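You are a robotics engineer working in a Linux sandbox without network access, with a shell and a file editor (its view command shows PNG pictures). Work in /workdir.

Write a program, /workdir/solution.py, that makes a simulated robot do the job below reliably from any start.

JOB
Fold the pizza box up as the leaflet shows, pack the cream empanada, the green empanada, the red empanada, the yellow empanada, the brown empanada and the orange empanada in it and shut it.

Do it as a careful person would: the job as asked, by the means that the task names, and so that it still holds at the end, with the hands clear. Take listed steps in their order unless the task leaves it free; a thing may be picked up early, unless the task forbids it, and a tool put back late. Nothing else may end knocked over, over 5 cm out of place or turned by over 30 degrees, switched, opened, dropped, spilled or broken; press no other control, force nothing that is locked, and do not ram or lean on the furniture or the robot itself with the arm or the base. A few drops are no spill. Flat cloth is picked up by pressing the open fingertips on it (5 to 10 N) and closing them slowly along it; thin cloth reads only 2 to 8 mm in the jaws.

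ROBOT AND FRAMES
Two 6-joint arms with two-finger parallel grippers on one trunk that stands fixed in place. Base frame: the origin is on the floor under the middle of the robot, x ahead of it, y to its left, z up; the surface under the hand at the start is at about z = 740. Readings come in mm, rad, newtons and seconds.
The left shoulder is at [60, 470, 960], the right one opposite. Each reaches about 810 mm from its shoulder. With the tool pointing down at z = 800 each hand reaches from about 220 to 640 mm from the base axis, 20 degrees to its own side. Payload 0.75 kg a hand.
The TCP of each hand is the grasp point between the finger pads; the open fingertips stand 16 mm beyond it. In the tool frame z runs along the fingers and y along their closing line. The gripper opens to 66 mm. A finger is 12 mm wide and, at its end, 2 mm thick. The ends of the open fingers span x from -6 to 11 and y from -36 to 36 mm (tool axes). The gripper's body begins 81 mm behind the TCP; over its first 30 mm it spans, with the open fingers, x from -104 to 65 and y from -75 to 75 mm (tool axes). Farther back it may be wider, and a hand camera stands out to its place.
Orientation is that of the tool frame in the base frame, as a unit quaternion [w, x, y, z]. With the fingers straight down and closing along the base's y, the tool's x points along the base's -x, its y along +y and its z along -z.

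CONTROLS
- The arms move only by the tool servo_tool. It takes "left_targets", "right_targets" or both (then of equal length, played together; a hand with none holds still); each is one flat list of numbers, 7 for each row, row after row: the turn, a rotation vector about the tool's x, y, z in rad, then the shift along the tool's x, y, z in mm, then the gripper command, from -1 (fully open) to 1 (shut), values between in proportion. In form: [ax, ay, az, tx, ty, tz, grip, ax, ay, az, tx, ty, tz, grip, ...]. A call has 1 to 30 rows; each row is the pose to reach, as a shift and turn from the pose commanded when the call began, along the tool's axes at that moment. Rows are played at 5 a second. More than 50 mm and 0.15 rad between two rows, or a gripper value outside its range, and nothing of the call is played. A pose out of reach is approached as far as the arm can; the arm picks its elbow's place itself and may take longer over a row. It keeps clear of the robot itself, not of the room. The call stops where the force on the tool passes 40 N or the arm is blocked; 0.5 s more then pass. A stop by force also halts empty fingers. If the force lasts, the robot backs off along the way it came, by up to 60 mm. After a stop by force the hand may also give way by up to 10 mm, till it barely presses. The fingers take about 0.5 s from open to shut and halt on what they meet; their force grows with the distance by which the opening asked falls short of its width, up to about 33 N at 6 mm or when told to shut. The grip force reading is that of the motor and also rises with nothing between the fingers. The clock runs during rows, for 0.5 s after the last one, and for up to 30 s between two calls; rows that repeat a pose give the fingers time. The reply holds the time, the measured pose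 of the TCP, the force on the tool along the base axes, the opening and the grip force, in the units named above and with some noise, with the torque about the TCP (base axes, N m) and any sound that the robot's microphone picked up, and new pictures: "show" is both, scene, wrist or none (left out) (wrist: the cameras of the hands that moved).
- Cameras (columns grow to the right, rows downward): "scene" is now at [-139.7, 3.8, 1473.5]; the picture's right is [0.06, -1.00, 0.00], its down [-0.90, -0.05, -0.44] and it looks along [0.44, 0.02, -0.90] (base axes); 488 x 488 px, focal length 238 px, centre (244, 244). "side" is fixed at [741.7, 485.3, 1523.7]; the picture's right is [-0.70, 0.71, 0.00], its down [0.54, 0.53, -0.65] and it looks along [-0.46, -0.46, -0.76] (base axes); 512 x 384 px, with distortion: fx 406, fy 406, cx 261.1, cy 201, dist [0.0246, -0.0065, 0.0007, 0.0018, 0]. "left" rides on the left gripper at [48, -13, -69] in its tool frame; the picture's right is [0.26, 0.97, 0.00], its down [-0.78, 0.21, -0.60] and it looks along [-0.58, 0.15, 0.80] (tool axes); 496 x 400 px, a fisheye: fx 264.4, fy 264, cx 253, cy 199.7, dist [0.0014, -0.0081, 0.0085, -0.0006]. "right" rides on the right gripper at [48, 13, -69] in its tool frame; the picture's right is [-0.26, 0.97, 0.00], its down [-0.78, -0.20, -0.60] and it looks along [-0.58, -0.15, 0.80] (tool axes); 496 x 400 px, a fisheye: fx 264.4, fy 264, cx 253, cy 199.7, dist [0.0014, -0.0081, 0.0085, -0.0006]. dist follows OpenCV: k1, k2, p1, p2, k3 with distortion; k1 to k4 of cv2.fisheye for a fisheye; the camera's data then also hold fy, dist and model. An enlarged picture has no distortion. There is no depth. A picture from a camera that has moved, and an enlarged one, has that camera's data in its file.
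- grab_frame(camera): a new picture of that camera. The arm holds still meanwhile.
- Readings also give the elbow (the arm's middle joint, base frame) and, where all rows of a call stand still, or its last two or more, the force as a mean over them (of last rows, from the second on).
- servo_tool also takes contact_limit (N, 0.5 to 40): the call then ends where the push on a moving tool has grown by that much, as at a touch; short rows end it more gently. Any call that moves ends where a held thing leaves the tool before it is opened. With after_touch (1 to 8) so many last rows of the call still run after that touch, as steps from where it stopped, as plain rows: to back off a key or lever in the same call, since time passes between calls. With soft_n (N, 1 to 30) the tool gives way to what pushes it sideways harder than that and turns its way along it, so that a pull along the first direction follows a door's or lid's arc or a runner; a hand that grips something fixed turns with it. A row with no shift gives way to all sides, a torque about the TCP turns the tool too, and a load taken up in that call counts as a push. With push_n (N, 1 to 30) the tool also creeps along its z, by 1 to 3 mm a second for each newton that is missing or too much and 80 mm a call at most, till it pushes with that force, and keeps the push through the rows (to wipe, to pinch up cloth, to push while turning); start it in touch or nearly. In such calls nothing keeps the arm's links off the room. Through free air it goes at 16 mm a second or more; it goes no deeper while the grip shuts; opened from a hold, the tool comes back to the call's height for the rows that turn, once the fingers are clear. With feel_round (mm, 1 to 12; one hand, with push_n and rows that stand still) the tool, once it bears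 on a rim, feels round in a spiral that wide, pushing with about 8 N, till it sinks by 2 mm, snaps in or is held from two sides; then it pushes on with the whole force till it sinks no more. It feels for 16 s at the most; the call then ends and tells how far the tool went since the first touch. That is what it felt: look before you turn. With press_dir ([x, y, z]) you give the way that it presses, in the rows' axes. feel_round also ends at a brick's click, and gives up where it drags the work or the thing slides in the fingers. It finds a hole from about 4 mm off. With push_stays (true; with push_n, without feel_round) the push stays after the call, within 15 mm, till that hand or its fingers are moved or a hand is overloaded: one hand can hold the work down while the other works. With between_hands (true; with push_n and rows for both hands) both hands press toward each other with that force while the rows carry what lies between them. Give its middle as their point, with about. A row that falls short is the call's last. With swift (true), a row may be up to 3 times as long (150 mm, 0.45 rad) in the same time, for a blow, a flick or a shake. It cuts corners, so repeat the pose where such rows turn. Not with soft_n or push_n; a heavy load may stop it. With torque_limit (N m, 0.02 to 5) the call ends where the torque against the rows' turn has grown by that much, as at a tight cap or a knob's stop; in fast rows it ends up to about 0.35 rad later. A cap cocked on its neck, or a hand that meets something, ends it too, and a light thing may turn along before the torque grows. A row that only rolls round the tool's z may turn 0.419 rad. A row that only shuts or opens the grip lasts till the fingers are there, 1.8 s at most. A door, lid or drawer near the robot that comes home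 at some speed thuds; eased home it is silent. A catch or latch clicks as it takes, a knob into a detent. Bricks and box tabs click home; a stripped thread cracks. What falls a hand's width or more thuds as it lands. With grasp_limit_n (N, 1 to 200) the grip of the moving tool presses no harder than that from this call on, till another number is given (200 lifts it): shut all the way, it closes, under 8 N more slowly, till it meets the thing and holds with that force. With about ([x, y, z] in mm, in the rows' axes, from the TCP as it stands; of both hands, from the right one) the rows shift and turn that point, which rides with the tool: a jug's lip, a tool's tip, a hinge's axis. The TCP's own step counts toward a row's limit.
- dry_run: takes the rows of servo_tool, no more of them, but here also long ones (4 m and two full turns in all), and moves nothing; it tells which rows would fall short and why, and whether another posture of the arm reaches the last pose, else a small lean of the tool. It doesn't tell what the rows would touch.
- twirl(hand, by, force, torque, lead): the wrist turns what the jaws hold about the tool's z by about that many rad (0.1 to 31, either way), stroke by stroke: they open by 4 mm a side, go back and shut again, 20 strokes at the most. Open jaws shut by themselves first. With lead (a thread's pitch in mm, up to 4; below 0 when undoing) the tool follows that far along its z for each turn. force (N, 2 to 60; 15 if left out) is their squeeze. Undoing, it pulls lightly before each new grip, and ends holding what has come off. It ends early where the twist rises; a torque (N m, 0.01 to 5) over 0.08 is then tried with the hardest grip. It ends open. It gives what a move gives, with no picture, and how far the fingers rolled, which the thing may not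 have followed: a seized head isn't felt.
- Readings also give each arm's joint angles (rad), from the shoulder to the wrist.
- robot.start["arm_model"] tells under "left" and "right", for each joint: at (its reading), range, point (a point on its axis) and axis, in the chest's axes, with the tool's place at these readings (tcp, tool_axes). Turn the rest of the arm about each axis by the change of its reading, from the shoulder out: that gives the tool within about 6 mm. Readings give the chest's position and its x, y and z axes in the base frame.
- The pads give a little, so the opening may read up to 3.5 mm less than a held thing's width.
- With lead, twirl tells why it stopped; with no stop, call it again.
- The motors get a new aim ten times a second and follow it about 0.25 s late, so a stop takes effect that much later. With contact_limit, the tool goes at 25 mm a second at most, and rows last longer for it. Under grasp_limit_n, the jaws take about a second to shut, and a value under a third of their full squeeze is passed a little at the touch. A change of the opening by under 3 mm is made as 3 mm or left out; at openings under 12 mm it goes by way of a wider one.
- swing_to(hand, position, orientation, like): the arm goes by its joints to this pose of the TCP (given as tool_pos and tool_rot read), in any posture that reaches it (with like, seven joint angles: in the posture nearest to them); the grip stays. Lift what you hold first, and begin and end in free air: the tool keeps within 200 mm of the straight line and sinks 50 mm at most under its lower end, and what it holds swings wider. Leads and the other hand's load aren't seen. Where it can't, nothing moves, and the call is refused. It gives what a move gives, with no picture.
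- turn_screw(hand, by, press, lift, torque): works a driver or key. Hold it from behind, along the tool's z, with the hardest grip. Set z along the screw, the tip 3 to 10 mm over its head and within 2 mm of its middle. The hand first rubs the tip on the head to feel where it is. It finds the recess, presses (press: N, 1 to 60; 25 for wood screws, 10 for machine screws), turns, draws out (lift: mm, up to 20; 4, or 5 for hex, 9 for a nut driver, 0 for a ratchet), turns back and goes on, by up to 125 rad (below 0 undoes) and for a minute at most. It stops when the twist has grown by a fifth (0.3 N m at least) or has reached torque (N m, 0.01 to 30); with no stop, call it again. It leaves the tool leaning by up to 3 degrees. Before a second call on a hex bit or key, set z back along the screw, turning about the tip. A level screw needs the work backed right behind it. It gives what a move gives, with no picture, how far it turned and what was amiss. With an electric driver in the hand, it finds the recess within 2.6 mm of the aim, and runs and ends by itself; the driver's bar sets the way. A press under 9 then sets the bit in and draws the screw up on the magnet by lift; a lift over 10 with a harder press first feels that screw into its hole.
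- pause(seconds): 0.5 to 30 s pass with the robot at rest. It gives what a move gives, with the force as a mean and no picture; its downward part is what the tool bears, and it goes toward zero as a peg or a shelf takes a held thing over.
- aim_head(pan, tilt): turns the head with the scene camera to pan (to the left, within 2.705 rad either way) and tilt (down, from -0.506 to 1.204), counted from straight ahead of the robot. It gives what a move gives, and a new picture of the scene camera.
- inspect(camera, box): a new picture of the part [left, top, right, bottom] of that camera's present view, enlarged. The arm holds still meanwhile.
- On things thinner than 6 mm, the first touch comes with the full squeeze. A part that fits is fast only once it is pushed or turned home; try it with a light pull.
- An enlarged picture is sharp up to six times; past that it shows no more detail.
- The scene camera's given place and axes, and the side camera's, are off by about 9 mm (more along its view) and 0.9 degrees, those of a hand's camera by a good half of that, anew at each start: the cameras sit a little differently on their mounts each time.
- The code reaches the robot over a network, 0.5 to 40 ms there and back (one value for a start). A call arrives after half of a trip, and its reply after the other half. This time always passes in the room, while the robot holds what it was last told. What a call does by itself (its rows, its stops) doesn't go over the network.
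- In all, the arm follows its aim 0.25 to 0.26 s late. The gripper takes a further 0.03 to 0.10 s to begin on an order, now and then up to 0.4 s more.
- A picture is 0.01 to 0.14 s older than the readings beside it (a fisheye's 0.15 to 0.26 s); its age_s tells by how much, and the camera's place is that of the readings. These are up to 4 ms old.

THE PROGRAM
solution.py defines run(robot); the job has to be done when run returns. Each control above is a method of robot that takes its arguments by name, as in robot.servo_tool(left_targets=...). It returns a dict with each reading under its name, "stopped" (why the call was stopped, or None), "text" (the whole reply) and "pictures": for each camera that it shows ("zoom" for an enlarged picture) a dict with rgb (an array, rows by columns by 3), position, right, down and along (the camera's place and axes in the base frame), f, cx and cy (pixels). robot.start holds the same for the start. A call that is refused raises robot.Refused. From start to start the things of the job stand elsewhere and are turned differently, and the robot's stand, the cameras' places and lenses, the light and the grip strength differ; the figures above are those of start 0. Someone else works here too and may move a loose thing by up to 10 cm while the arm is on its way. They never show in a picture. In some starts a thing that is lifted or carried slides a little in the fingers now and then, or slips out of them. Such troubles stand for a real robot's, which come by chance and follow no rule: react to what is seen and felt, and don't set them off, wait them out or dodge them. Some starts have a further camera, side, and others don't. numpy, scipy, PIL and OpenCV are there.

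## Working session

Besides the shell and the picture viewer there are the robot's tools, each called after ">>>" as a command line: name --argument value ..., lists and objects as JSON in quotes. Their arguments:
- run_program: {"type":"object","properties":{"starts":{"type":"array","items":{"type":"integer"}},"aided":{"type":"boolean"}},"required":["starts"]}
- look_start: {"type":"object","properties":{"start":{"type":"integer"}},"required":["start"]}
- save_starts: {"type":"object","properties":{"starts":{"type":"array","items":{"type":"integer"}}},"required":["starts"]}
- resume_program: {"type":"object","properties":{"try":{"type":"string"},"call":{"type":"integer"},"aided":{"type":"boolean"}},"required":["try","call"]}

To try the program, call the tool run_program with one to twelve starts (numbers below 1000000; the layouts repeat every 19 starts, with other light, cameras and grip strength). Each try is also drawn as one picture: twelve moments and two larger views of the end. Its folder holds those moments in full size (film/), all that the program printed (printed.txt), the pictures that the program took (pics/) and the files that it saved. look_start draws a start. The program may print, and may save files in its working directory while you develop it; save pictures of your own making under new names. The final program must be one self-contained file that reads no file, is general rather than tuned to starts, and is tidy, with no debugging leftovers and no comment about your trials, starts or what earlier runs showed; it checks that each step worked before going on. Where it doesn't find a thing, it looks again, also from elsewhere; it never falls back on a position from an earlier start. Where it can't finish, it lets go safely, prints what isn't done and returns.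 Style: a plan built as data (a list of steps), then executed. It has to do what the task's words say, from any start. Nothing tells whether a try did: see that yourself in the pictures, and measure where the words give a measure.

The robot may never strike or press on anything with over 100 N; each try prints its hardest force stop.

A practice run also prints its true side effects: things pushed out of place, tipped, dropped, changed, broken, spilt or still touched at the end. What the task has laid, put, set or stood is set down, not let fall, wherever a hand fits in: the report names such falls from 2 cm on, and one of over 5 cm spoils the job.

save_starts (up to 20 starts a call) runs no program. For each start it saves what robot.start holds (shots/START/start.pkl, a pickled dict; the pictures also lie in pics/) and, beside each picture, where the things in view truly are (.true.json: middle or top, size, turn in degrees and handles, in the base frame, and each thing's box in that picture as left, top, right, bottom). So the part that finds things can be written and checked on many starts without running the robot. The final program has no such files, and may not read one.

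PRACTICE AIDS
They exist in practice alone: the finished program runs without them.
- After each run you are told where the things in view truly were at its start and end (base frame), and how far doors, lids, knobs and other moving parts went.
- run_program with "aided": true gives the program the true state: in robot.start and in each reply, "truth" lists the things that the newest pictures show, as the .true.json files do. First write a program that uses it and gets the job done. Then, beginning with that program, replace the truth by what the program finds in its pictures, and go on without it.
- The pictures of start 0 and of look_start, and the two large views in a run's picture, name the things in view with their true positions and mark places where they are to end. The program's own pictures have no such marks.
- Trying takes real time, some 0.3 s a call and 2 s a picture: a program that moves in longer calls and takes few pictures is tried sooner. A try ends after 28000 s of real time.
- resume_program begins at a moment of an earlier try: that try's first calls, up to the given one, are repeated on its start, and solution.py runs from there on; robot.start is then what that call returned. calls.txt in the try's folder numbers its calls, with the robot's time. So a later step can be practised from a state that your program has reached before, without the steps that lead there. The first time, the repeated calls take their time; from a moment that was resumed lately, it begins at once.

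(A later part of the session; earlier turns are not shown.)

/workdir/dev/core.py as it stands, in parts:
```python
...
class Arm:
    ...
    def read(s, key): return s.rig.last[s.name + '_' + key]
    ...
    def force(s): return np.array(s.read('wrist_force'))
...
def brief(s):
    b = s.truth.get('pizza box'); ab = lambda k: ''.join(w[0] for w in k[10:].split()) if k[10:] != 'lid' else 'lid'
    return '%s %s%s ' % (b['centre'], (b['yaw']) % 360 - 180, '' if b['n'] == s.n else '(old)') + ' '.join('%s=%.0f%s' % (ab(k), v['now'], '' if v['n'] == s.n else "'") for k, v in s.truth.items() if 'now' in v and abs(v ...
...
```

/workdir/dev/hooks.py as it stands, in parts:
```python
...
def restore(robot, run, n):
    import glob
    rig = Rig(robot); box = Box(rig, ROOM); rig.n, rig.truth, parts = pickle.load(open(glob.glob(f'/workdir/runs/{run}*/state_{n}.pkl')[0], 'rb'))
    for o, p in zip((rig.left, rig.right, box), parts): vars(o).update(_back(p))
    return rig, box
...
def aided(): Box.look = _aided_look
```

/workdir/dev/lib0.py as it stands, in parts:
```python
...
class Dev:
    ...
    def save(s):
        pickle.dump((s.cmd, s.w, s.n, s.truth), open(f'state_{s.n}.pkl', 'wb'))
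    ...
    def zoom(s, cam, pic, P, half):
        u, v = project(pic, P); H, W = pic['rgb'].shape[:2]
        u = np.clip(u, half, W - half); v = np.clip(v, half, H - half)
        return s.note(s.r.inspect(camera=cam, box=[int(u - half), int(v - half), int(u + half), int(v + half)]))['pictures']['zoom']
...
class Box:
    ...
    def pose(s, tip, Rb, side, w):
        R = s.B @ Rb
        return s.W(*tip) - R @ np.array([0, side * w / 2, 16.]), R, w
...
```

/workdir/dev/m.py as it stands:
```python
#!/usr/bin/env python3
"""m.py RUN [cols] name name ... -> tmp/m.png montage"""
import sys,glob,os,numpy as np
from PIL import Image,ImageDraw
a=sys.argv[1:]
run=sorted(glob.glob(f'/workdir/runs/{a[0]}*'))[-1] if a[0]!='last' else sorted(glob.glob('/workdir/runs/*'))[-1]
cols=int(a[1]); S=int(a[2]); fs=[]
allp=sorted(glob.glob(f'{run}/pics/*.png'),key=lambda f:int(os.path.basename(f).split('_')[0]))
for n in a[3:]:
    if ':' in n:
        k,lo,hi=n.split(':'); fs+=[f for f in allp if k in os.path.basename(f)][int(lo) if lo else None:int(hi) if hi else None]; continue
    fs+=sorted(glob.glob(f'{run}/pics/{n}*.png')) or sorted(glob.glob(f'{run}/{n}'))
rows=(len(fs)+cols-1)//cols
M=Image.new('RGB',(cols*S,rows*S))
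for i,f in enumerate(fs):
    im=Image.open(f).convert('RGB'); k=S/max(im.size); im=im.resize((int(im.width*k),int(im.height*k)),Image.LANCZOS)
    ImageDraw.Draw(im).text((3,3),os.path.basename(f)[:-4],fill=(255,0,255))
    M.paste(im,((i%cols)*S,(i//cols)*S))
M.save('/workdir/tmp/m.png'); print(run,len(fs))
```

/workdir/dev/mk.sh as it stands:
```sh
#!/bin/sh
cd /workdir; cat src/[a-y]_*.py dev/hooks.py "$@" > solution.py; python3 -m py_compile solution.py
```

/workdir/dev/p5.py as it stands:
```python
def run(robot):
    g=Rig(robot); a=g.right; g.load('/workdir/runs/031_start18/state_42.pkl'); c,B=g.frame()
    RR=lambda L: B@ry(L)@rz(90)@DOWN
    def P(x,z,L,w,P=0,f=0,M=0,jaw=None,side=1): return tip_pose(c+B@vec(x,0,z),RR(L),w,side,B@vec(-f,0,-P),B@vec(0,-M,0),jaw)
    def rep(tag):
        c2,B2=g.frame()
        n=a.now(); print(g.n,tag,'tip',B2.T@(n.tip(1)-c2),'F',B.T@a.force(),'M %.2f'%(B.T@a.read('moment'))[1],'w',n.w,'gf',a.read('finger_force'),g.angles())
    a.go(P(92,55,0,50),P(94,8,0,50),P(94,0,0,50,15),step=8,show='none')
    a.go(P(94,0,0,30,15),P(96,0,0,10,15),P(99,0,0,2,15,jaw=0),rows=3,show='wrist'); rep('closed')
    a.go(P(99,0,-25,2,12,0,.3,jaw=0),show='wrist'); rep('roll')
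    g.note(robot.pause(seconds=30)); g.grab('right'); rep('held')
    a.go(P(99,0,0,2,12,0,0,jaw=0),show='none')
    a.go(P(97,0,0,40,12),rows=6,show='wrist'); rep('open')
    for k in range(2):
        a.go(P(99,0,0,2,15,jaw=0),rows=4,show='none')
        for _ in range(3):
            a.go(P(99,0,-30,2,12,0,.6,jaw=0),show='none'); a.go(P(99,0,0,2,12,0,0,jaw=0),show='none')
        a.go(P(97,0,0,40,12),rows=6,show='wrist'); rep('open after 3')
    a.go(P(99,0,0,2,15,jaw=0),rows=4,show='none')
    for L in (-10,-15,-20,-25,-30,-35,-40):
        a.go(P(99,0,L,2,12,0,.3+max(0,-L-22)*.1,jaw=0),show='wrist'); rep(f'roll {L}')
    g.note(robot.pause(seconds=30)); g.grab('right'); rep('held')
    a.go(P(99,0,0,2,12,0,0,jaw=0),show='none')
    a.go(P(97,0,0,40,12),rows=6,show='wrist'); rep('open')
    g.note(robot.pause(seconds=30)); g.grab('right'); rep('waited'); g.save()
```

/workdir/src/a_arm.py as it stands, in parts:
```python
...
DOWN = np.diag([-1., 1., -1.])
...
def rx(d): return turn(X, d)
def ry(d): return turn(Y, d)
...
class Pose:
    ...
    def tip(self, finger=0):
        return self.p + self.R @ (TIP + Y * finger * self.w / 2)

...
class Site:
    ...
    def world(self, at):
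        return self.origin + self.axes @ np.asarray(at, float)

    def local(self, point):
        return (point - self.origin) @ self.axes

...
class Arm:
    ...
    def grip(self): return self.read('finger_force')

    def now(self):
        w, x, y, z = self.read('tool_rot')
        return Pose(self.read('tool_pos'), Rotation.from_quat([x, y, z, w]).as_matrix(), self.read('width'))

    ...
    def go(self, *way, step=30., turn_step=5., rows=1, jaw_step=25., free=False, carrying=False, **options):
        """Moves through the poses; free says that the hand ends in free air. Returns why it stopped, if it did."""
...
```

>>> resume_program --try "078_start4" --call 647 --aided true

```text
start 4: the program ran to its end; ended at 872 s after 34 calls; force stops 5, the hardest at 45 N; side effects: pz box front is still touched; pz box inner is still touched; picture: runs/079_start4/film.png
truly, at the start (base frame, mm): pizza box middle [359.0, -200.0, 741.0], turned 179.0 degrees; empanada middle [427.0, 194.0, 754.0], turned -91.0 degrees; pizza box inside top [359.0, -201.0, 743.0], turned 179.0 degrees; empanada middle [436.0, 292.0, 754.0], turned -101.0 degrees; empanada middle [505.0, 187.0, 754.0], turned -98.0 degrees; empanada middle [514.0, 285.0, 754.0], turned -88.0 degrees; empanada middle [582.0, 179.0, 754.0], turned -90.0 degrees; empanada middle [592.0, 278.0, 754.0], turned -99.0 degrees; baking sheet middle [508.0, 236.0, 744.0], turned -95.0 degrees; pizza box front wall middle [360.0, -69.0, 741.0], turned to -0.0 degrees (shut 90.0, open 0.0); pizza box wall top middle [360.0, -42.0, 741.0], turned to 0.0 degrees (shut 90.0, open 0.0); pizza box inner wall middle [360.0, -15.0, 741.0], turned to 0.0 degrees (shut 90.0, open 0.0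); pizza box right front ear middle [234.0, -66.0, 741.0], turned to -0.0 degrees (shut 90.0, open 0.0); pizza box left front ear middle [485.0, -69.0, 741.0], turned to -0.0 degrees (shut 90.0, open 0.0); pizza box right side middle [233.0, -199.0, 741.0], turned to 0.0 degrees (shut 90.0, open 0.0); pizza box left side middle [484.0, -201.0, 741.0], turned to 0.0 degrees (shut 90.0, open 0.0)
truly, at the end (base frame, mm): pizza box middle [398.0, -234.0, 741.0], turned -179.0 degrees; empanada middle [427.0, 194.0, 754.0], turned -91.0 degrees; pizza box inside top [398.0, -236.0, 743.0], turned -179.0 degrees; empanada middle [436.0, 292.0, 754.0], turned -101.0 degrees; empanada middle [505.0, 187.0, 754.0], turned -98.0 degrees; empanada middle [514.0, 285.0, 754.0], turned -88.0 degrees; empanada middle [582.0, 179.0, 754.0], turned -90.0 degrees; empanada middle [592.0, 278.0, 754.0], turned -99.0 degrees; pizza box left front ear middle [471.0, -130.0, 768.0], turned to 89.6 degrees (shut 90.0, open 0.0); pizza box inner wall middle [397.0, -144.0, 777.0], turned to 120.2 degrees (shut 90.0, open 0.0); pizza box wall top middle [397.0, -129.0, 793.0], turned to 21.9 degrees (shut 90.0, open 0.0); pizza box front wall middle [397.0, -127.0, 766.0], turned to 89.7 degrees (shut 90.0, open 0.0); pizza box left side middle [502.0, -233.0, 766.0], turned to 85.0 degrees (shut 90.0, open 0.0); pizza box right front ear middle [323.0, -132.0, 768.0], turned to 89.6 degrees (shut 90.0, open 0.0); pizza box right side middle [295.0, -235.0, 766.0], turned to 85.0 degrees (shut 90.0, open 0.0); pizza box left back ear middle [478.0, -346.0, 768.0], turned to 68.6 degrees (shut 90.0, open 0.0)
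truly, parts that move: pizza box front wall turns from 90 (shut) to 0 (open) degrees: -0 at the start, -0.4 to 94.5 on the way, 89.7 at the end; pizza box wall top turns from 90 (shut) to 0 (open) degrees: 0 at the start, -0.2 to 21.9 on the way, 21.9 at the end; pizza box inner wall turns from 90 (shut) to 0 (open) degrees: 0 at the start, 0 to 154.6 on the way, 120.2 at the end; pizza box right front ear turns from 90 (shut) to 0 (open) degrees: -0 at the start, -10.4 to 157 on the way, 89.6 at the end; pizza box left front ear turns from 90 (shut) to 0 (open) degrees: -0 at the start, -11.4 to 145.9 on the way, 89.6 at the end; pizza box right side turns from 90 (shut) to 0 (open) degrees: 0 at the start, 0 to 140 on the way, 85 at the end; pizza box left side turns from 90 (shut) to 0 (open) degrees: 0 at the start, 0 to 140.3 on the way, 85 at the end; pizza box back wall turns from 90 (shut) to 0 (open) degrees: -0 at the start, -0 to 0.1 on the way, 0 at the end
anchor [ 5.9  5.7 12. ] [-24.8  -4.3  -4.3]
[-8.5  0.3  6.7] {'right': np.float64(2.890890590138564), 'left': np.float64(5.0802705890218)}
SAVED 660 anchored [399, -235, 741] 2 fs=77 ns=77 front=54 top=6' inner=85 ffe=78' nfe=80 fbe=69 nbe=72
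[16 32 40 66] | 85 5 78 78' 92 74 75 [399, -235, 741] 2  | tips [-57.8   8.9  38.5] [-66.4 -38.9  80.2] w64 g1 [-1.5  7.3  0.9]
[16.6 28.  37.  60. ] | 86 4 77 78' 94 74 75 [399, -235, 741] 2  | tips [-58.5   7.1  36.3] [-66.2 -39.3  73.8] w60 g1 [-1.7  7.8  2.2]
[17.8 25.  35.  54. ] | 85 4 76 78' 90 74 75 [398, -236, 741] 2  | tips [-59.4   7.5  34.7] [-65.6 -35.6  67.4] w54 g1 [-1.5  6.2  2. ]
[18.4 22.  35.  49. ] | 87 4 77 78' 94 75 75 [398, -236, 741] 2  | tips [-59.5   5.7  34. ] [-65.1 -33.3  64. ] w50 g2 [ 1.4 -1.1  5.7]
[20.2 19.  35.  46. ] | 88 4 78 78' 95 75 75 [398, -236, 741] 2  | tips [-59.3   5.1  33.5] [-64.9 -32.3  62.3] w48 g4 [ 2.6 -1.6  6.2]
[22.6 15.  35.  46. ] | 88 4 79 78' 95 75 76 [398, -236, 741] 2  | tips [-58.5   5.3  31.7] [-64.6 -31.9  61.3] w48 g4 [ 2.6 -3.9  8.7]
SAVED 669 pressed [398, -236, 741] 2 fs=75 ns=76 front=88 top=4 inner=79 ffe=78' nfe=95 fbe=69' nbe=72
[397, -237, 741] 1 fs=77 ns=77 front=85 top=4 inner=85 ffe=93 nfe=92 fbe=69' nbe=72
SAVED 671 held [397, -237, 741] 1 fs=77 ns=77 front=85 top=4 inner=85 ffe=93 nfe=92 fbe=69' nbe=72
-32 62 0 | 84 5 87 92 91 77 77 [397, -237, 741] 1  | tip [ 55.2 -31.3  59.8] w44 g0 [ 4.8  5.2 -1.9]
-33 53 0 | 84 5 89 92 91 78 78 [397, -237, 741] 1  | tip [ 54.8 -32.5  55.4] w44 g0 [-3.  -2.2  5.2]
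-33 54 10 | 84 5 90 92 90 78 78 [397, -237, 741] 1  | tip [ 54.5 -32.6  54.1] w44 g0 [1.1 0.6 6.1]
-34 53 20 | 92 6 93 102 101 81 81 [397, -237, 741] 1  | tip [ 54.8 -40.1  46.2] w45 g1 [ 2.2  0.  17.6]
-29 45 25 | 92 7 96 101 100 82 82 [397, -237, 741] 1  | tip [ 54.8 -39.3  43.7] w43 g3 [-5.6 -7.4 23.9]
  [678] stopped in row 3 (right hand): the held thing left the tool; the commanded pose is now the measured one
-26 43 25 | 90 14 116 90 90 84 84 [396, -237, 741] 1  | tip [ 51.4 -34.   25. ] w37 g1 [0.1 1.  3.4]
-9 24 25 | 90 22 120 90 90 85 85 [398, -234, 741] 1  | tip [ 54.5 -21.1  23. ] w27 g21 [-5.3 -6.8 18.2]
SAVED 681 down [398, -234, 741] 1 fs=85 ns=85 front=90 top=22 inner=120 ffe=90 nfe=90 fbe=69 nbe=72'
```

```bash
cd /workdir; python3 dev/m.py 079 3 430 zoom:: right:-1:
cat > dev/t10.py <<'EOF'
def tr(rig): return ' '.join(str(rig.true(k)) for k in ('front','top','inner','far front ear','near front ear','far side','near side'))+' '+brief(rig)[:19]
def tv(rig,k): return float(rig.true(k).strip("'"))
def run(robot):
    aided(); rig,box=restore(robot,'079_start4',681); a,l=rig.right,rig.left; rs=box.rs
    def PR(x,s,z,w,F=0,lean=0,jaw=None,finger=1): return rs.pose((x,106.6+s,z),rx(lean)@DOWN,w,finger,(0,0,-F),jaw=jaw)
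    def GR(*p,**k):
        st=a.go(PR(55,*p,**k),step=3,jaw_step=5,rows=3,show='both'); print(p,'|',tr(rig),'| tips',rs.local(a.now().tip(-1))-Y*106.6,rs.local(a.now().tip(1))-Y*106.6,'w%.1f g%.0f'%(a.now().w,a.grip()),a.force())
    GR(4,16,22,8,jaw=16); GR(3,12,16,6,jaw=8); GR(2,9,10,4,jaw=0); GR(2,7,10,4,jaw=0)
    zoom(rig,box.site.world((0,100,20)),50); save(rig,box,'squeezed')
    GR(12,9,30); GR(20,70,50); zoom(rig,box.site.world((0,100,20)),50); save(rig,box,'free')
EOF
sh dev/mk.sh dev/t10.py
```

```text
/workdir/runs/079_start4 4
```

View /workdir/tmp/m.png

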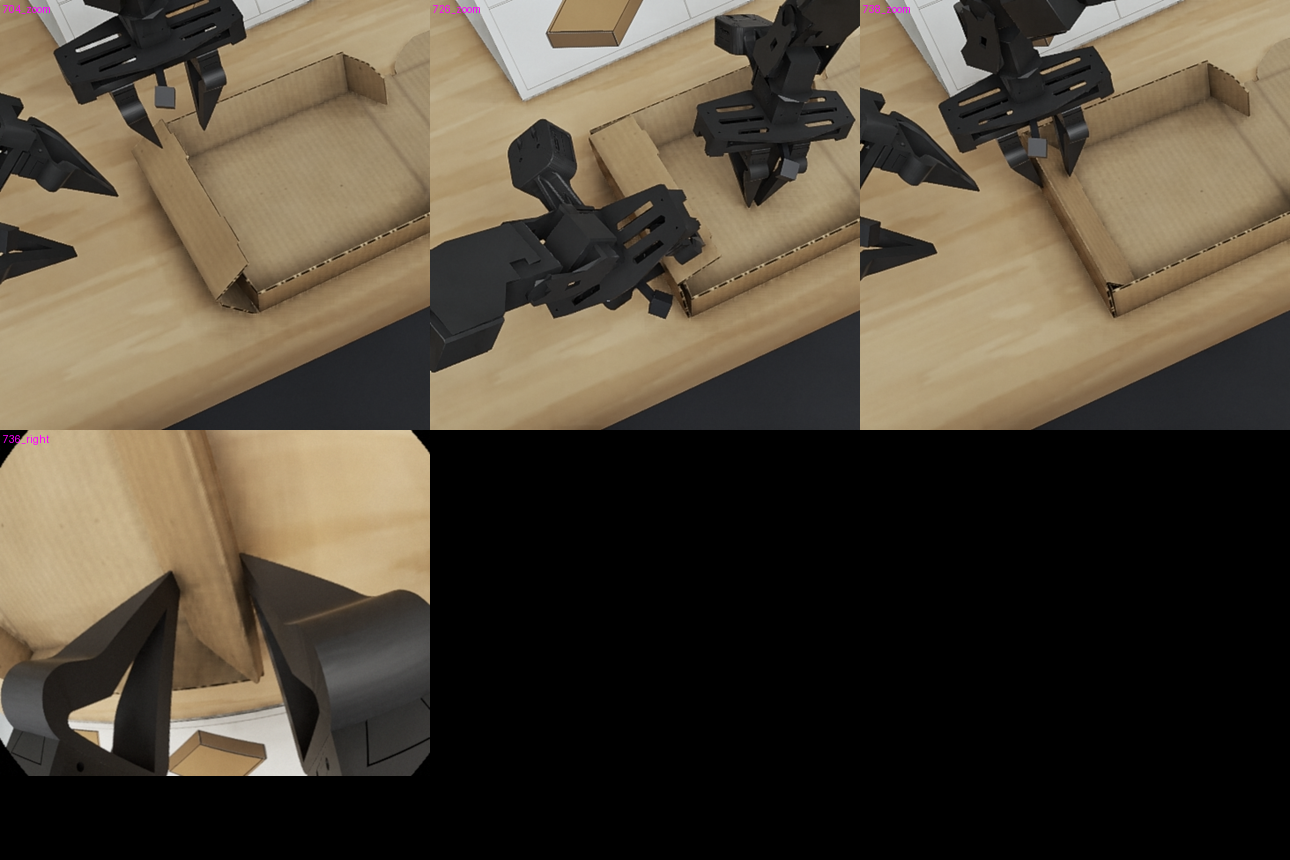

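>>> resume_program --try "079_start4" --call 681 --aided true

```text
start 4: the program ran to its end; ended at 885 s after 10 calls; force stops 0; side effects: none; picture: runs/080_start4/film.png
truly, at the start (base frame, mm): pizza box middle [359.0, -200.0, 741.0], turned 179.0 degrees; empanada middle [427.0, 194.0, 754.0], turned -91.0 degrees; pizza box inside top [359.0, -201.0, 743.0], turned 179.0 degrees; empanada middle [436.0, 292.0, 754.0], turned -101.0 degrees; empanada middle [505.0, 187.0, 754.0], turned -98.0 degrees; empanada middle [514.0, 285.0, 754.0], turned -88.0 degrees; empanada middle [582.0, 179.0, 754.0], turned -90.0 degrees; empanada middle [592.0, 278.0, 754.0], turned -99.0 degrees; baking sheet middle [508.0, 236.0, 744.0], turned -95.0 degrees; pizza box front wall middle [360.0, -69.0, 741.0], turned to -0.0 degrees (shut 90.0, open 0.0); pizza box wall top middle [360.0, -42.0, 741.0], turned to 0.0 degrees (shut 90.0, open 0.0); pizza box inner wall middle [360.0, -15.0, 741.0], turned to 0.0 degrees (shut 90.0, open 0.0); pizza box right front ear middle [234.0, -66.0, 741.0], turned to -0.0 degrees (shut 90.0, open 0.0); pizza box left front ear middle [485.0, -69.0, 741.0], turned to -0.0 degrees (shut 90.0, open 0.0); pizza box right side middle [233.0, -199.0, 741.0], turned to 0.0 degrees (shut 90.0, open 0.0); pizza box left side middle [484.0, -201.0, 741.0], turned to 0.0 degrees (shut 90.0, open 0.0)
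truly, at the end (base frame, mm): pizza box middle [402.0, -233.0, 742.0], turned -179.0 degrees; empanada middle [427.0, 194.0, 754.0], turned -91.0 degrees; pizza box inside top [402.0, -235.0, 743.0], turned -179.0 degrees; empanada middle [436.0, 292.0, 754.0], turned -101.0 degrees; empanada middle [505.0, 187.0, 754.0], turned -98.0 degrees; empanada middle [514.0, 285.0, 754.0], turned -88.0 degrees; empanada middle [582.0, 179.0, 754.0], turned -90.0 degrees; empanada middle [592.0, 278.0, 754.0], turned -99.0 degrees; pizza box left front ear middle [479.0, -123.0, 771.0], turned to 79.2 degrees (shut 90.0, open 0.0); pizza box inner wall middle [401.0, -118.0, 795.0], turned to 82.8 degrees (shut 90.0, open 0.0); pizza box wall top middle [400.0, -97.0, 784.0], turned to 22.9 degrees (shut 90.0, open 0.0); pizza box front wall middle [400.0, -112.0, 761.0], turned to 53.8 degrees (shut 90.0, open 0.0); pizza box left side middle [509.0, -231.0, 765.0], turned to 78.4 degrees (shut 90.0, open 0.0); pizza box right front ear middle [322.0, -126.0, 771.0], turned to 80.8 degrees (shut 90.0, open 0.0); pizza box right side middle [296.0, -234.0, 765.0], turned to 77.7 degrees (shut 90.0, open 0.0); pizza box left back ear middle [486.0, -345.0, 770.0], turned to 68.6 degrees (shut 90.0, open 0.0)
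truly, parts that move: pizza box front wall turns from 90 (shut) to 0 (open) degrees: -0 at the start, -0 to 91.9 on the way, 53.8 at the end; pizza box wall top turns from 90 (shut) to 0 (open) degrees: 0 at the start, 0 to 51.6 on the way, 22.9 at the end; pizza box inner wall turns from 90 (shut) to 0 (open) degrees: 0 at the start, 0 to 125.2 on the way, 82.8 at the end; pizza box right front ear turns from 90 (shut) to 0 (open) degrees: -0 at the start, -0 to 100.8 on the way, 80.8 at the end; pizza box left front ear turns from 90 (shut) to 0 (open) degrees: -0 at the start, -0 to 102.2 on the way, 79.2 at the end; pizza box right side turns from 90 (shut) to 0 (open) degrees: 0 at the start, 0 to 87.4 on the way, 77.7 at the end; pizza box left side turns from 90 (shut) to 0 (open) degrees: 0 at the start, 0 to 87.4 on the way, 78.4 at the end; pizza box left back ear turns from 90 (shut) to 0 (open) degrees: 68.6 at the start, 68.6 to 68.6 on the way, 68.6 at the end
(4, 16, 22, 8) | 90 30 125 90 90 86 86 [398, -237, 741] 1  | tips [ 54.1 -16.7  21.6] [53.   2.6 20.3] w19.4 g12 [1.9 1.  0.4]
(3, 12, 16, 6) | 90 37 125 90 90 87 87 [402, -235, 742] 1  | tips [ 58.6 -11.   21. ] [57.8  4.3 20.1] w15.3 g19 [-5.5 -5.2  5.6]
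(2, 9, 10, 4) | 90 42 124 90 90 87 87 [403, -234, 742] 1  | tips [59.5 -8.8 20.7] [58.9  4.9 19.9] w13.8 g16 [-5.7 -4.8  6.2]
(2, 7, 10, 4) | 91 51 124 90 90 87 87 [403, -234, 742] 1  | tips [59.3 -4.7 19. ] [58.8  4.9 18.4] w9.6 g24 [-4.1 -3.3  5.5]
SAVED 687 squeezed [403, -234, 742] 1 fs=87 ns=87 front=91 top=52 inner=124 ffe=90 nfe=90 fbe=69 nbe=72'
(12, 9, 30) | 88 32 111 89 89 87 87 [404, -226, 741] 1  | tips [ 60.9 -14.7  21.7] [59.6 15.6 19.8] w30.4 g0 [-1.5 -2.8 -0.8]
(20, 70, 50) | 54 23 83 79 81 78 78 [402, -233, 742] 1  | tips [ 59.3 -25.3  82.4] [56.6 24.3 79.6] w49.7 g0 [ 0.5  0.7 -2.2]
SAVED 691 free [402, -233, 742] 1 fs=78 ns=78 front=54 top=23 inner=83 ffe=79 nfe=81 fbe=69 nbe=72'
```

```bash
cd /workdir; cut -c1-260 runs/073_start4/printed.txt
cat > dev/t10.py <<'EOF'
def tr(rig): return ' '.join(str(rig.true(k)) for k in ('front','top','inner','far front ear','near front ear','far side','near side'))+' '+brief(rig)[:19]
def tv(rig,k): return float(rig.true(k).strip("'"))
def run(robot):
    aided(); rig,box=restore(robot,'080_start4',687); a,l=rig.right,rig.left; rs=box.rs; ls=box.site
    def PR(x,s,z,w,F=0,lean=0,jaw=None,finger=1): return rs.pose((x,106.6+s,z),rx(lean)@DOWN,w,finger,(0,0,-F),jaw=jaw)
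    def GR(*p,**k):
        st=a.go(PR(55,*p,**k),step=3,jaw_step=5,rows=3,show='both'); print(p,'|',tr(rig),'| tips',rs.local(a.now().tip(-1))-Y*106.6,rs.local(a.now().tip(1))-Y*106.6,'w%.1f g%.0f'%(a.now().w,a.grip()),a.force())
    def PL(s,z,F=0): return ls.pose((-50,106.6+s,z),ry(-20)@rx(-25)@DOWN,3,0,(0,-F*.2,-F))
    def GL(*p):
        l.go(PL(*p),step=4,jaw_step=4,turn_step=3,rows=3,show='both'); print(p,'|',tr(rig),'| tip',ls.local(l.now().tip())-Y*106.6,'w%.0f g%.0f'%(l.now().w,l.grip()),l.force(),'R w%.1f'%a.now().w)
    l.go(PL(40,110),PL(0,70),free=True); GL(0,58); zoom(rig,box.site.world((0,100,20)),50)
    for F in (5,15,25,33): GL(0,ls.local(l.now().tip())[2]-(7 if F==5 else 0),F)
    zoom(rig,box.site.world((0,100,20)),50); save(rig,box,'pressed')
    GR(5,18,10,12,6,jaw=0); GR(5,18,10,20,12,jaw=0)
    l.go(PL(0,60),PL(40,110),PL(120,150),free=True)
    GR(5,18,10,0,0,jaw=0); GR(14,18,30); GR(20,70,50); zoom(rig,box.site.world((0,100,20)),50); save(rig,box,'free')
EOF
sh dev/mk.sh dev/t10.py
```

```text
-1 -9
  [387] weak fit (39, np.float64(0.38))
    top d6 w2.9 g15 |3 w-4 g7 F12,22 |6 w-4 g7 F12,28 |9 w-4 g24 F10,28 |13 w-6 g10 F12,29 |18 w-9 g21 F12,29 |24 w-12 g7 F13,28 |30 w-12 g2 F10,29 |36 w-12 g2 F10,28 |42 w-15 g0 F7,25 => 5 408 ['-0', '0', '7']
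SAVED 408  [384, -250, 742] 4 fs=75 ns=63 inner=7 ffe=75 nfe=80 fbe=69' nbe=73
    top d6 w-0.9 g7 |3 w-0 g16 F13,24 |6 w-0 g16 F10,31 |9 w-3 g19 F10,30 |13 w-3 g18 F12,28 |18 w-3 g17 F12,28 |24 w-6 g19 F11,26 |30 w-6 g9 F13,28 |36 w-6 g8 F8,31 |42 w-6 g7 F9,26 => 13 431 ['-0', '0', '15']
SAVED 431  [380, -256, 742] 5 fs=75 ns=63 inner=15 ffe=75 nfe=80 fbe=69' nbe=73
    top d7 w3.7 g11 |4 w-0 g13 F9,25 |10 w-4 g8 F11,27 |17 w-4 g6 F12,31 |24 w-4 g4 F9,29 |30 w-4 g1 F10,28 |36 w-5 g0 F6,34 |42 w-6 g0 F9,30 => 21 452 ['-0', '0', '24']
SAVED 452  [374, -255, 742] 7 fs=75 ns=63 inner=24 ffe=75 nfe=80 fbe=69' nbe=73
    top d7 w0.7 g9 |4 w-2 g11 F10,26 |10 w-2 g12 F10,32 |17 w-3 g8 F12,27 |24 w-3 g5 F8,32 |30 w-4 g2 F7,30 |36 w-5 g0 F8,34 |42 w-6 g0 F9,30 => 29 473 ['-0', '1', '33']
SAVED 473  [368, -254, 742] 8 fs=75 ns=63 inner=33 ffe=75 nfe=80 fbe=69' nbe=73
    top flatten d13 |w32/31 g0 F8,16 |w19/21 g0 F-3,33 |w8/4 g17 F-2,36 => 67 488 ['0', '1', '74']
SAVED 488  [362, -259, 741] 10 fs=75 ns=63 inner=74 ffe=75 nfe=80 fbe=69' nbe=73
  [494] weak fit (56, np.float64(0.3))
    top flatten d37 |w48/49 g0 F4,16 |w29/28 g0 F0,31 |w10/12 g0 F1,30 => 81 503 ['0', '6', '84']
SAVED 503  [354, -261, 742] 11 fs=73 ns=63 top=6 inner=84 ffe=76 nfe=80 fbe=69' nbe=73
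[354, -261, 742] 11 fs=73 ns=63 top=6 inner=84 ffe=76 nfe=80 fbe=69' nbe=73
SAVED 507 end [354, -261, 742] 11 fs=73 ns=63 top=6 inner=84 ffe=76 nfe=80 fbe=69' nbe=73
```

>>> resume_program --try "080_start4" --call 687 --aided true

```text
start 4: the program ran to its end; ended at 899 s after 18 calls; force stops 0; side effects: none; picture: runs/081_start4/film.png
truly, at the start (base frame, mm): pizza box middle [359.0, -200.0, 741.0], turned 179.0 degrees; empanada middle [427.0, 194.0, 754.0], turned -91.0 degrees; pizza box inside top [359.0, -201.0, 743.0], turned 179.0 degrees; empanada middle [436.0, 292.0, 754.0], turned -101.0 degrees; empanada middle [505.0, 187.0, 754.0], turned -98.0 degrees; empanada middle [514.0, 285.0, 754.0], turned -88.0 degrees; empanada middle [582.0, 179.0, 754.0], turned -90.0 degrees; empanada middle [592.0, 278.0, 754.0], turned -99.0 degrees; baking sheet middle [508.0, 236.0, 744.0], turned -95.0 degrees; pizza box front wall middle [360.0, -69.0, 741.0], turned to -0.0 degrees (shut 90.0, open 0.0); pizza box wall top middle [360.0, -42.0, 741.0], turned to 0.0 degrees (shut 90.0, open 0.0); pizza box inner wall middle [360.0, -15.0, 741.0], turned to 0.0 degrees (shut 90.0, open 0.0); pizza box right front ear middle [234.0, -66.0, 741.0], turned to -0.0 degrees (shut 90.0, open 0.0); pizza box left front ear middle [485.0, -69.0, 741.0], turned to -0.0 degrees (shut 90.0, open 0.0); pizza box right side middle [233.0, -199.0, 741.0], turned to 0.0 degrees (shut 90.0, open 0.0); pizza box left side middle [484.0, -201.0, 741.0], turned to 0.0 degrees (shut 90.0, open 0.0)
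truly, at the end (base frame, mm): pizza box middle [405.0, -232.0, 742.0], turned -180.0 degrees; empanada middle [427.0, 194.0, 754.0], turned -91.0 degrees; pizza box inside top [405.0, -234.0, 743.0], turned -180.0 degrees; empanada middle [436.0, 292.0, 754.0], turned -101.0 degrees; empanada middle [505.0, 187.0, 754.0], turned -98.0 degrees; empanada middle [514.0, 285.0, 754.0], turned -88.0 degrees; empanada middle [582.0, 179.0, 754.0], turned -90.0 degrees; empanada middle [592.0, 278.0, 754.0], turned -99.0 degrees; pizza box inner wall middle [404.0, -121.0, 794.0], turned to 74.0 degrees (shut 90.0, open 0.0); pizza box wall top middle [404.0, -98.0, 785.0], turned to 34.9 degrees (shut 90.0, open 0.0); pizza box front wall middle [404.0, -112.0, 762.0], turned to 55.8 degrees (shut 90.0, open 0.0); pizza box left side middle [510.0, -231.0, 765.0], turned to 81.5 degrees (shut 90.0, open 0.0); pizza box right front ear middle [328.0, -125.0, 770.0], turned to 81.9 degrees (shut 90.0, open 0.0); pizza box right side middle [300.0, -232.0, 765.0], turned to 81.5 degrees (shut 90.0, open 0.0); pizza box left back ear middle [486.0, -344.0, 769.0], turned to 68.6 degrees (shut 90.0, open 0.0); pizza box back wall middle [405.0, -363.0, 741.0], turned to -0.0 degrees (shut 90.0, open 0.0)
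truly, parts that move: pizza box front wall turns from 90 (shut) to 0 (open) degrees: -0 at the start, -0 to 90.6 on the way, 55.8 at the end; pizza box wall top turns from 90 (shut) to 0 (open) degrees: 0 at the start, 0 to 71.6 on the way, 34.9 at the end; pizza box inner wall turns from 90 (shut) to 0 (open) degrees: 0 at the start, 0 to 125.2 on the way, 74 at the end; pizza box right front ear turns from 90 (shut) to 0 (open) degrees: -0 at the start, -0 to 90 on the way, 81.9 at the end; pizza box left front ear turns from 90 (shut) to 0 (open) degrees: -0 at the start, -0 to -0 on the way, -0 at the end; pizza box right side turns from 90 (shut) to 0 (open) degrees: 0 at the start, 0 to 88.4 on the way, 81.5 at the end; pizza box left side turns from 90 (shut) to 0 (open) degrees: 0 at the start, 0 to 88.4 on the way, 81.5 at the end; pizza box left back ear turns from 90 (shut) to 0 (open) degrees: 68.6 at the start, 68.6 to 68.6 on the way, 68.6 at the end
(0, 58) | 91 58 121 90' 90 88 88 [403, -234, 742] 1  | tip [-49.8  -1.   58.1] w3 g0 [ 0.  -1.6  1.3] R w8.1
(0, np.float64(51.12972837537916), 5) | 91 58 121 90' 90 88 88 [404, -234, 741] 1  | tip [-51.1   1.   47.3] w3 g0 [-0.2  2.   8. ] R w8.1
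(0, np.float64(47.283957124303925), 15) | 91 59 120 90' 90 88 88 [404, -234, 741] 1  | tip [-51.    0.8  47. ] w3 g0 [ 0.4  3.4 19. ] R w8.1
(0, np.float64(47.00041829982797), 25) | 90 59 120 90' 90 88 88 [404, -234, 741] 1  | tip [-51.    1.   46.3] w4 g2 [-0.1  6.7 25.4] R w8.1
(0, np.float64(46.27463330108151), 33) | 90 60 120 90' 90 88 88 [404, -234, 741] 1  | tip [-51.2   0.9  46. ] w4 g3 [-1.2 12.1 30.9] R w8.1
SAVED 697 pressed [404, -234, 741] 1 fs=88 ns=88 front=90 top=60 inner=120 ffe=90' nfe=90 fbe=69 nbe=72
(5, 18, 10, 12, 6) | 90 66 114 90' 90 88 88 [401, -236, 741] 0  | tips [57.4 -6.2 16. ] [56.9  2.6 16.3] w8.8 g24 [9.6 8.1 0.3]
(5, 18, 10, 20, 12) | 90 72 109 90' 90 88 88 [400, -237, 741] -1 | tips [54.8 -7.5 13.6] [54.2  3.3 15. ] w10.9 g24 [10.   8.1  1.5]
(5, 18, 10, 0, 0) | 90 60 120 90' 90 88 88 [404, -232, 751] 0  | tips [59.8 -1.  29. ] [59.5  7.1 28.6] w8.1 g24 [-4.6 -3.9  0.2]
(14, 18, 30) | 87 42 100 90' 89 87 87 [404, -230, 742] 1  | tips [ 60.4 -12.4  29.9] [59.  17.5 28.1] w30.0 g0 [ 1.8  0.9 -1.2]
(20, 70, 50) | 56 35 74 90' 82 82 82 [405, -232, 742] 0  | tips [ 59.8 -27.   82.1] [56.9 23.9 79.1] w51.1 g0 [ 2.1  2.9 -2. ]
SAVED 705 free [405, -232, 742] 0 fs=82 ns=82 front=56 top=35 inner=74 ffe=90' nfe=82 fbe=69 nbe=72'
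```

```bash
cd /workdir; python3 dev/m.py 081 3 430 zoom:-3:-1 left:-5:-4
python3 - <<'EOF'
s=open('/workdir/dev/t10.py').read()
s=s[:s.index("    l.go(PL(40,110),PL(0,70)")]+'''    l.go(PL(40,110),PL(-7,70),free=True); GL(-7,60)
    for F in (5,15,25,33): GL(-7,ls.local(l.now().tip())[2]-(7 if F==5 else 0),F)
    zoom(rig,box.site.world((0,100,20)),30); save(rig,box,'pressed')
    GR(5,18,10,12,6,jaw=0); GR(5,18,10,20,12,jaw=0); GR(5,18,10,20,18,jaw=0)
    GR(5,18,10,15,6,jaw=0); GR(12,18,24,0,0)
    l.go(PL(0,60),PL(40,110),PL(120,150),free=True)
    GR(20,70,50); zoom(rig,box.site.world((0,100,20)),50); save(rig,box,'free')
'''
open('/workdir/dev/t10.py','w').write(s)
EOF
sh dev/mk.sh dev/t10.py
```

```text
/workdir/runs/081_start4 3
```

View /workdir/tmp/m.png

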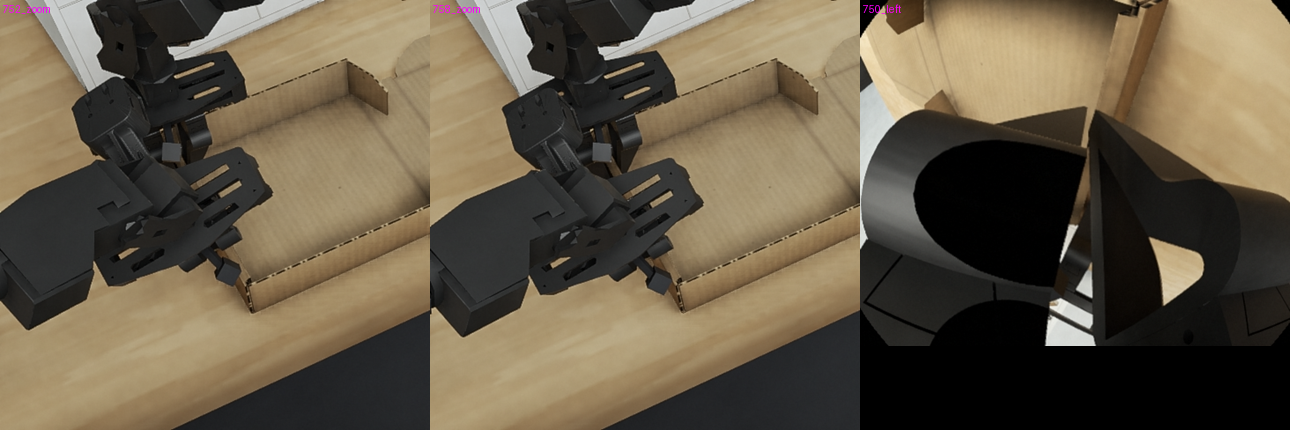

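>>> resume_program --try "080_start4" --call 687 --aided true

```text
start 4: the program ran to its end; ended at 900 s after 17 calls; force stops 0; side effects: none; picture: runs/082_start4/film.png
truly, at the start (base frame, mm): pizza box middle [359.0, -200.0, 741.0], turned 179.0 degrees; empanada middle [427.0, 194.0, 754.0], turned -91.0 degrees; pizza box inside top [359.0, -201.0, 743.0], turned 179.0 degrees; empanada middle [436.0, 292.0, 754.0], turned -101.0 degrees; empanada middle [505.0, 187.0, 754.0], turned -98.0 degrees; empanada middle [514.0, 285.0, 754.0], turned -88.0 degrees; empanada middle [582.0, 179.0, 754.0], turned -90.0 degrees; empanada middle [592.0, 278.0, 754.0], turned -99.0 degrees; baking sheet middle [508.0, 236.0, 744.0], turned -95.0 degrees; pizza box front wall middle [360.0, -69.0, 741.0], turned to -0.0 degrees (shut 90.0, open 0.0); pizza box wall top middle [360.0, -42.0, 741.0], turned to 0.0 degrees (shut 90.0, open 0.0); pizza box inner wall middle [360.0, -15.0, 741.0], turned to 0.0 degrees (shut 90.0, open 0.0); pizza box right front ear middle [234.0, -66.0, 741.0], turned to -0.0 degrees (shut 90.0, open 0.0); pizza box left front ear middle [485.0, -69.0, 741.0], turned to -0.0 degrees (shut 90.0, open 0.0); pizza box right side middle [233.0, -199.0, 741.0], turned to 0.0 degrees (shut 90.0, open 0.0); pizza box left side middle [484.0, -201.0, 741.0], turned to 0.0 degrees (shut 90.0, open 0.0)
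truly, at the end (base frame, mm): pizza box middle [391.0, -231.0, 742.0], turned 177.0 degrees; empanada middle [427.0, 194.0, 754.0], turned -91.0 degrees; pizza box inside top [391.0, -232.0, 743.0], turned 177.0 degrees; empanada middle [436.0, 292.0, 754.0], turned -101.0 degrees; empanada middle [505.0, 187.0, 754.0], turned -98.0 degrees; empanada middle [514.0, 285.0, 754.0], turned -88.0 degrees; empanada middle [582.0, 179.0, 754.0], turned -90.0 degrees; empanada middle [592.0, 278.0, 754.0], turned -99.0 degrees; pizza box wall top middle [396.0, -127.0, 790.0], turned to 81.3 degrees (shut 90.0, open 0.0); pizza box inner wall middle [396.0, -131.0, 767.0], turned to 97.7 degrees (shut 90.0, open 0.0); pizza box front wall middle [396.0, -124.0, 766.0], turned to 89.5 degrees (shut 90.0, open 0.0); pizza box left side middle [493.0, -236.0, 766.0], turned to 88.9 degrees (shut 90.0, open 0.0); pizza box right front ear middle [323.0, -124.0, 766.0], turned to 89.6 degrees (shut 90.0, open 0.0); pizza box right side middle [289.0, -225.0, 766.0], turned to 88.9 degrees (shut 90.0, open 0.0); pizza box left back ear middle [462.0, -348.0, 766.0], turned to 68.6 degrees (shut 90.0, open 0.0); pizza box back wall middle [384.0, -361.0, 742.0], turned to -0.2 degrees (shut 90.0, open 0.0)
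truly, parts that move: pizza box front wall turns from 90 (shut) to 0 (open) degrees: -0 at the start, -0 to 90.6 on the way, 89.5 at the end; pizza box wall top turns from 90 (shut) to 0 (open) degrees: 0 at the start, 0 to 81.5 on the way, 81.3 at the end; pizza box inner wall turns from 90 (shut) to 0 (open) degrees: 0 at the start, 0 to 124 on the way, 97.7 at the end; pizza box right front ear turns from 90 (shut) to 0 (open) degrees: -0 at the start, -0 to 90 on the way, 89.6 at the end; pizza box left front ear turns from 90 (shut) to 0 (open) degrees: -0 at the start, -0 to -0 on the way, -0 at the end; pizza box right side turns from 90 (shut) to 0 (open) degrees: 0 at the start, 0 to 88.9 on the way, 88.9 at the end; pizza box left side turns from 90 (shut) to 0 (open) degrees: 0 at the start, 0 to 88.9 on the way, 88.9 at the end; pizza box left back ear turns from 90 (shut) to 0 (open) degrees: 68.6 at the start, 68.6 to 68.6 on the way, 68.6 at the end
(-7, 60) | 91 58 121 90' 90 88 88 [403, -234, 742] 1  | tip [-51.9  -7.9  57.6] w3 g0 [-1.2  0.4  0.9] R w8.1
(-7, np.float64(50.56585225570825), 5) | 91 58 121 90' 90 88 88 [403, -234, 742] 1  | tip [-53.1  -7.9  46.4] w3 g0 [ 0.9 -1.1  6.1] R w8.1
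(-7, np.float64(46.35600118439754), 15) | 91 59 121 90' 90 88 88 [403, -234, 742] 1  | tip [-53.2  -8.2  45.3] w2 g0 [-0.3  4.6 17.9] R w8.1
(-7, np.float64(45.329728375379204), 25) | 90 59 120 90' 90 88 88 [403, -234, 742] 1  | tip [-53.3  -8.5  44.8] w2 g0 [-0.2  5.7 24.1] R w8.1
(-7, np.float64(44.829678709557584), 33) | 90 60 120 90' 90 88 88 [403, -234, 742] 1  | tip [-53.6  -8.8  44.6] w2 g0 [-1.6 11.  32.6] R w8.1
SAVED 695 pressed [403, -234, 742] 1 fs=88 ns=88 front=90 top=60 inner=120 ffe=90' nfe=90 fbe=69 nbe=72
(5, 18, 10, 12, 6) | 90 66 114 90' 90 88 88 [401, -236, 742] -1 | tips [57.2 -6.6 16. ] [56.8  2.1 16.3] w8.8 g24 [10.7  9.   0.1]
(5, 18, 10, 20, 12) | 90 72 108 90' 90 88 88 [400, -237, 741] -1 | tips [55.1 -7.4 13.6] [54.6  3.4 15. ] w10.9 g24 [10.5  9.5  1.6]
(5, 18, 10, 20, 18) | 90 76 104 90' 90 89 89 [399, -237, 741] -1 | tips [52.4 -7.5 11. ] [51.6  6.  14.3] w14.0 g24 [10.1  8.9  1.6]
(5, 18, 10, 15, 6) | 90 76 104 90' 90 89 89 [397, -238, 742] -2 | tips [ 55.7 -10.2  14.5] [55.3 -1.  14.8] w9.2 g24 [-2.  -1.8  3.8]
  [700] heard: click, click
(12, 18, 24, 0, 0) | 90 82 98 90' 90 89 89 [397, -238, 742] -2 | tips [ 60.8 -11.4  31. ] [59.8 12.7 29.6] w24.1 g0 [-4.1 -4.4  0.6]
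(20, 70, 50) | 90 81 98 90' 90 89 89 [391, -231, 742] -3 | tips [ 60.2 -24.9  82.4] [57.4 25.  79.8] w50.1 g0 [ 1.5  2.2 -2.5]
SAVED 704 free [391, -231, 742] -3 fs=89 ns=89 front=90 top=81 inner=98 ffe=90' nfe=90 fbe=69 nbe=72'
```

```bash
cd /workdir; python3 - <<'EOF'
s=open('/workdir/dev/t10.py').read()
s=s[:s.index("    l.go(PL(40,110),PL(-7,70)")]+'''    for lean in (6,12,18,24,30,36): GR(5+lean*.1,18,10,15,lean,jaw=0)
    GR(12,18,30,5,30)
    GR(20,70,50); zoom(rig,box.site.world((0,100,20)),50); save(rig,box,'free')
'''
open('/workdir/dev/t10.py','w').write(s)
EOF
sh dev/mk.sh dev/t10.py
```

```text
(no output)
```

>>> resume_program --try "080_start4" --call 687 --aided true

```text
start 4: the program ran to its end; ended at 892 s after 10 calls; force stops 0; side effects: none; picture: runs/083_start4/film.png
truly, at the start (base frame, mm): pizza box middle [359.0, -200.0, 741.0], turned 179.0 degrees; empanada middle [427.0, 194.0, 754.0], turned -91.0 degrees; pizza box inside top [359.0, -201.0, 743.0], turned 179.0 degrees; empanada middle [436.0, 292.0, 754.0], turned -101.0 degrees; empanada middle [505.0, 187.0, 754.0], turned -98.0 degrees; empanada middle [514.0, 285.0, 754.0], turned -88.0 degrees; empanada middle [582.0, 179.0, 754.0], turned -90.0 degrees; empanada middle [592.0, 278.0, 754.0], turned -99.0 degrees; baking sheet middle [508.0, 236.0, 744.0], turned -95.0 degrees; pizza box front wall middle [360.0, -69.0, 741.0], turned to -0.0 degrees (shut 90.0, open 0.0); pizza box wall top middle [360.0, -42.0, 741.0], turned to 0.0 degrees (shut 90.0, open 0.0); pizza box inner wall middle [360.0, -15.0, 741.0], turned to 0.0 degrees (shut 90.0, open 0.0); pizza box right front ear middle [234.0, -66.0, 741.0], turned to -0.0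 degrees (shut 90.0, open 0.0); pizza box left front ear middle [485.0, -69.0, 741.0], turned to -0.0 degrees (shut 90.0, open 0.0); pizza box right side middle [233.0, -199.0, 741.0], turned to 0.0 degrees (shut 90.0, open 0.0); pizza box left side middle [484.0, -201.0, 741.0], turned to 0.0 degrees (shut 90.0, open 0.0)
truly, at the end (base frame, mm): pizza box middle [407.0, -231.0, 742.0], turned 180.0 degrees; empanada middle [427.0, 194.0, 754.0], turned -91.0 degrees; pizza box inside top [407.0, -233.0, 743.0], turned 180.0 degrees; empanada middle [436.0, 292.0, 754.0], turned -101.0 degrees; empanada middle [505.0, 187.0, 754.0], turned -98.0 degrees; empanada middle [514.0, 285.0, 754.0], turned -88.0 degrees; empanada middle [582.0, 179.0, 754.0], turned -90.0 degrees; empanada middle [592.0, 278.0, 754.0], turned -99.0 degrees; pizza box inner wall middle [407.0, -119.0, 794.0], turned to 77.7 degrees (shut 90.0, open 0.0); pizza box wall top middle [407.0, -96.0, 784.0], turned to 30.9 degrees (shut 90.0, open 0.0); pizza box front wall middle [407.0, -110.0, 761.0], turned to 54.6 degrees (shut 90.0, open 0.0); pizza box left side middle [512.0, -231.0, 765.0], turned to 80.9 degrees (shut 90.0, open 0.0); pizza box right front ear middle [330.0, -124.0, 770.0], turned to 82.3 degrees (shut 90.0, open 0.0); pizza box right side middle [301.0, -231.0, 765.0], turned to 80.6 degrees (shut 90.0, open 0.0); pizza box left back ear middle [487.0, -344.0, 769.0], turned to 68.6 degrees (shut 90.0, open 0.0); pizza box back wall middle [407.0, -362.0, 741.0], turned to -0.0 degrees (shut 90.0, open 0.0)
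truly, parts that move: pizza box front wall turns from 90 (shut) to 0 (open) degrees: -0 at the start, -0 to 90.6 on the way, 54.6 at the end; pizza box wall top turns from 90 (shut) to 0 (open) degrees: 0 at the start, 0 to 59.7 on the way, 30.9 at the end; pizza box inner wall turns from 90 (shut) to 0 (open) degrees: 0 at the start, 0 to 124 on the way, 77.7 at the end; pizza box right front ear turns from 90 (shut) to 0 (open) degrees: -0 at the start, -0 to 90 on the way, 82.3 at the end; pizza box left front ear turns from 90 (shut) to 0 (open) degrees: -0 at the start, -0 to -0 on the way, -0 at the end; pizza box right side turns from 90 (shut) to 0 (open) degrees: 0 at the start, 0 to 87.9 on the way, 80.6 at the end; pizza box left side turns from 90 (shut) to 0 (open) degrees: 0 at the start, 0 to 87.9 on the way, 80.9 at the end; pizza box left back ear turns from 90 (shut) to 0 (open) degrees: 68.6 at the start, 68.6 to 68.6 on the way, 68.6 at the end
(5.6, 18, 10, 15, 6) | 91 58 121 90' 90 88 88 [401, -237, 741] 2  | tips [53.1 -4.8 16.6] [52.5  3.9 16.9] w8.7 g24 [5.7 3.6 3.3]
(6.2, 18, 10, 15, 12) | 91 59 120 90' 90 88 88 [400, -238, 741] 2  | tips [50.2 -5.1 14.1] [49.4  5.1 15.5] w10.4 g24 [4.8 4.1 3.6]
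(6.8, 18, 10, 15, 18) | 91 60 120 90' 90 88 88 [399, -238, 741] 2  | tips [48.2 -5.2 11.8] [47.   7.7 14.8] w13.3 g24 [2.6 3.9 3.5]
(7.4, 18, 10, 15, 24) | 90 60 120 90' 90 88 88 [400, -239, 742] 1  | tips [47.1 -6.1 10.2] [45.8  9.1 15.5] w16.2 g24 [1.4 2.8 1.9]
(8.0, 18, 10, 15, 30) | 91 60 120 90' 90 88 88 [401, -239, 742] 1  | tips [47.4 -5.3  8.7] [45.8 12.  16.8] w19.1 g24 [2.6 2.2 2.9]
(8.6, 18, 10, 15, 36) | 91 60 120 90' 90 88 88 [403, -238, 741] 0  | tips [48.4 -4.   6.8] [46.7 14.6 18.1] w21.8 g24 [-1.4  0.6  8.3]
(12, 18, 30, 5, 30) | 90 45 120 90' 90 87 87 [407, -236, 741] 0  | tips [ 55.8 -12.1   7.2] [53.8 13.8 20.1] w29.0 g1 [-1.8 -0.4  2.7]
(20, 70, 50) | 55 31 78 90' 82 81 81 [407, -231, 742] 0  | tips [ 61.3 -27.8  84. ] [59.3 20.7 81.4] w48.6 g0 [-5.4 -3.7  0.2]
SAVED 697 free [407, -231, 742] 0 fs=81 ns=81 front=55 top=31 inner=78 ffe=90' nfe=82 fbe=69 nbe=72'
```

```bash
cd /workdir; python3 - <<'EOF'
s=open('/workdir/dev/t10.py').read()
s=s[:s.index("    for lean in (6,12")].replace("'080_start4',687","'082_start4',695")+'''    for k in range(2):
        for w in (13,17): GR(3,20,w)
        GR(3,20,9,jaw=0)
    GR(3,20,13); GR(10,20,24)
    l.go(PL(0,60),PL(40,110),PL(120,150),free=True)
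    GR(20,70,50); save(rig,box,'free')
'''
open('/workdir/dev/t10.py','w').write(s)
EOF
sh dev/mk.sh dev/t10.py
```

```text
(no output)
```

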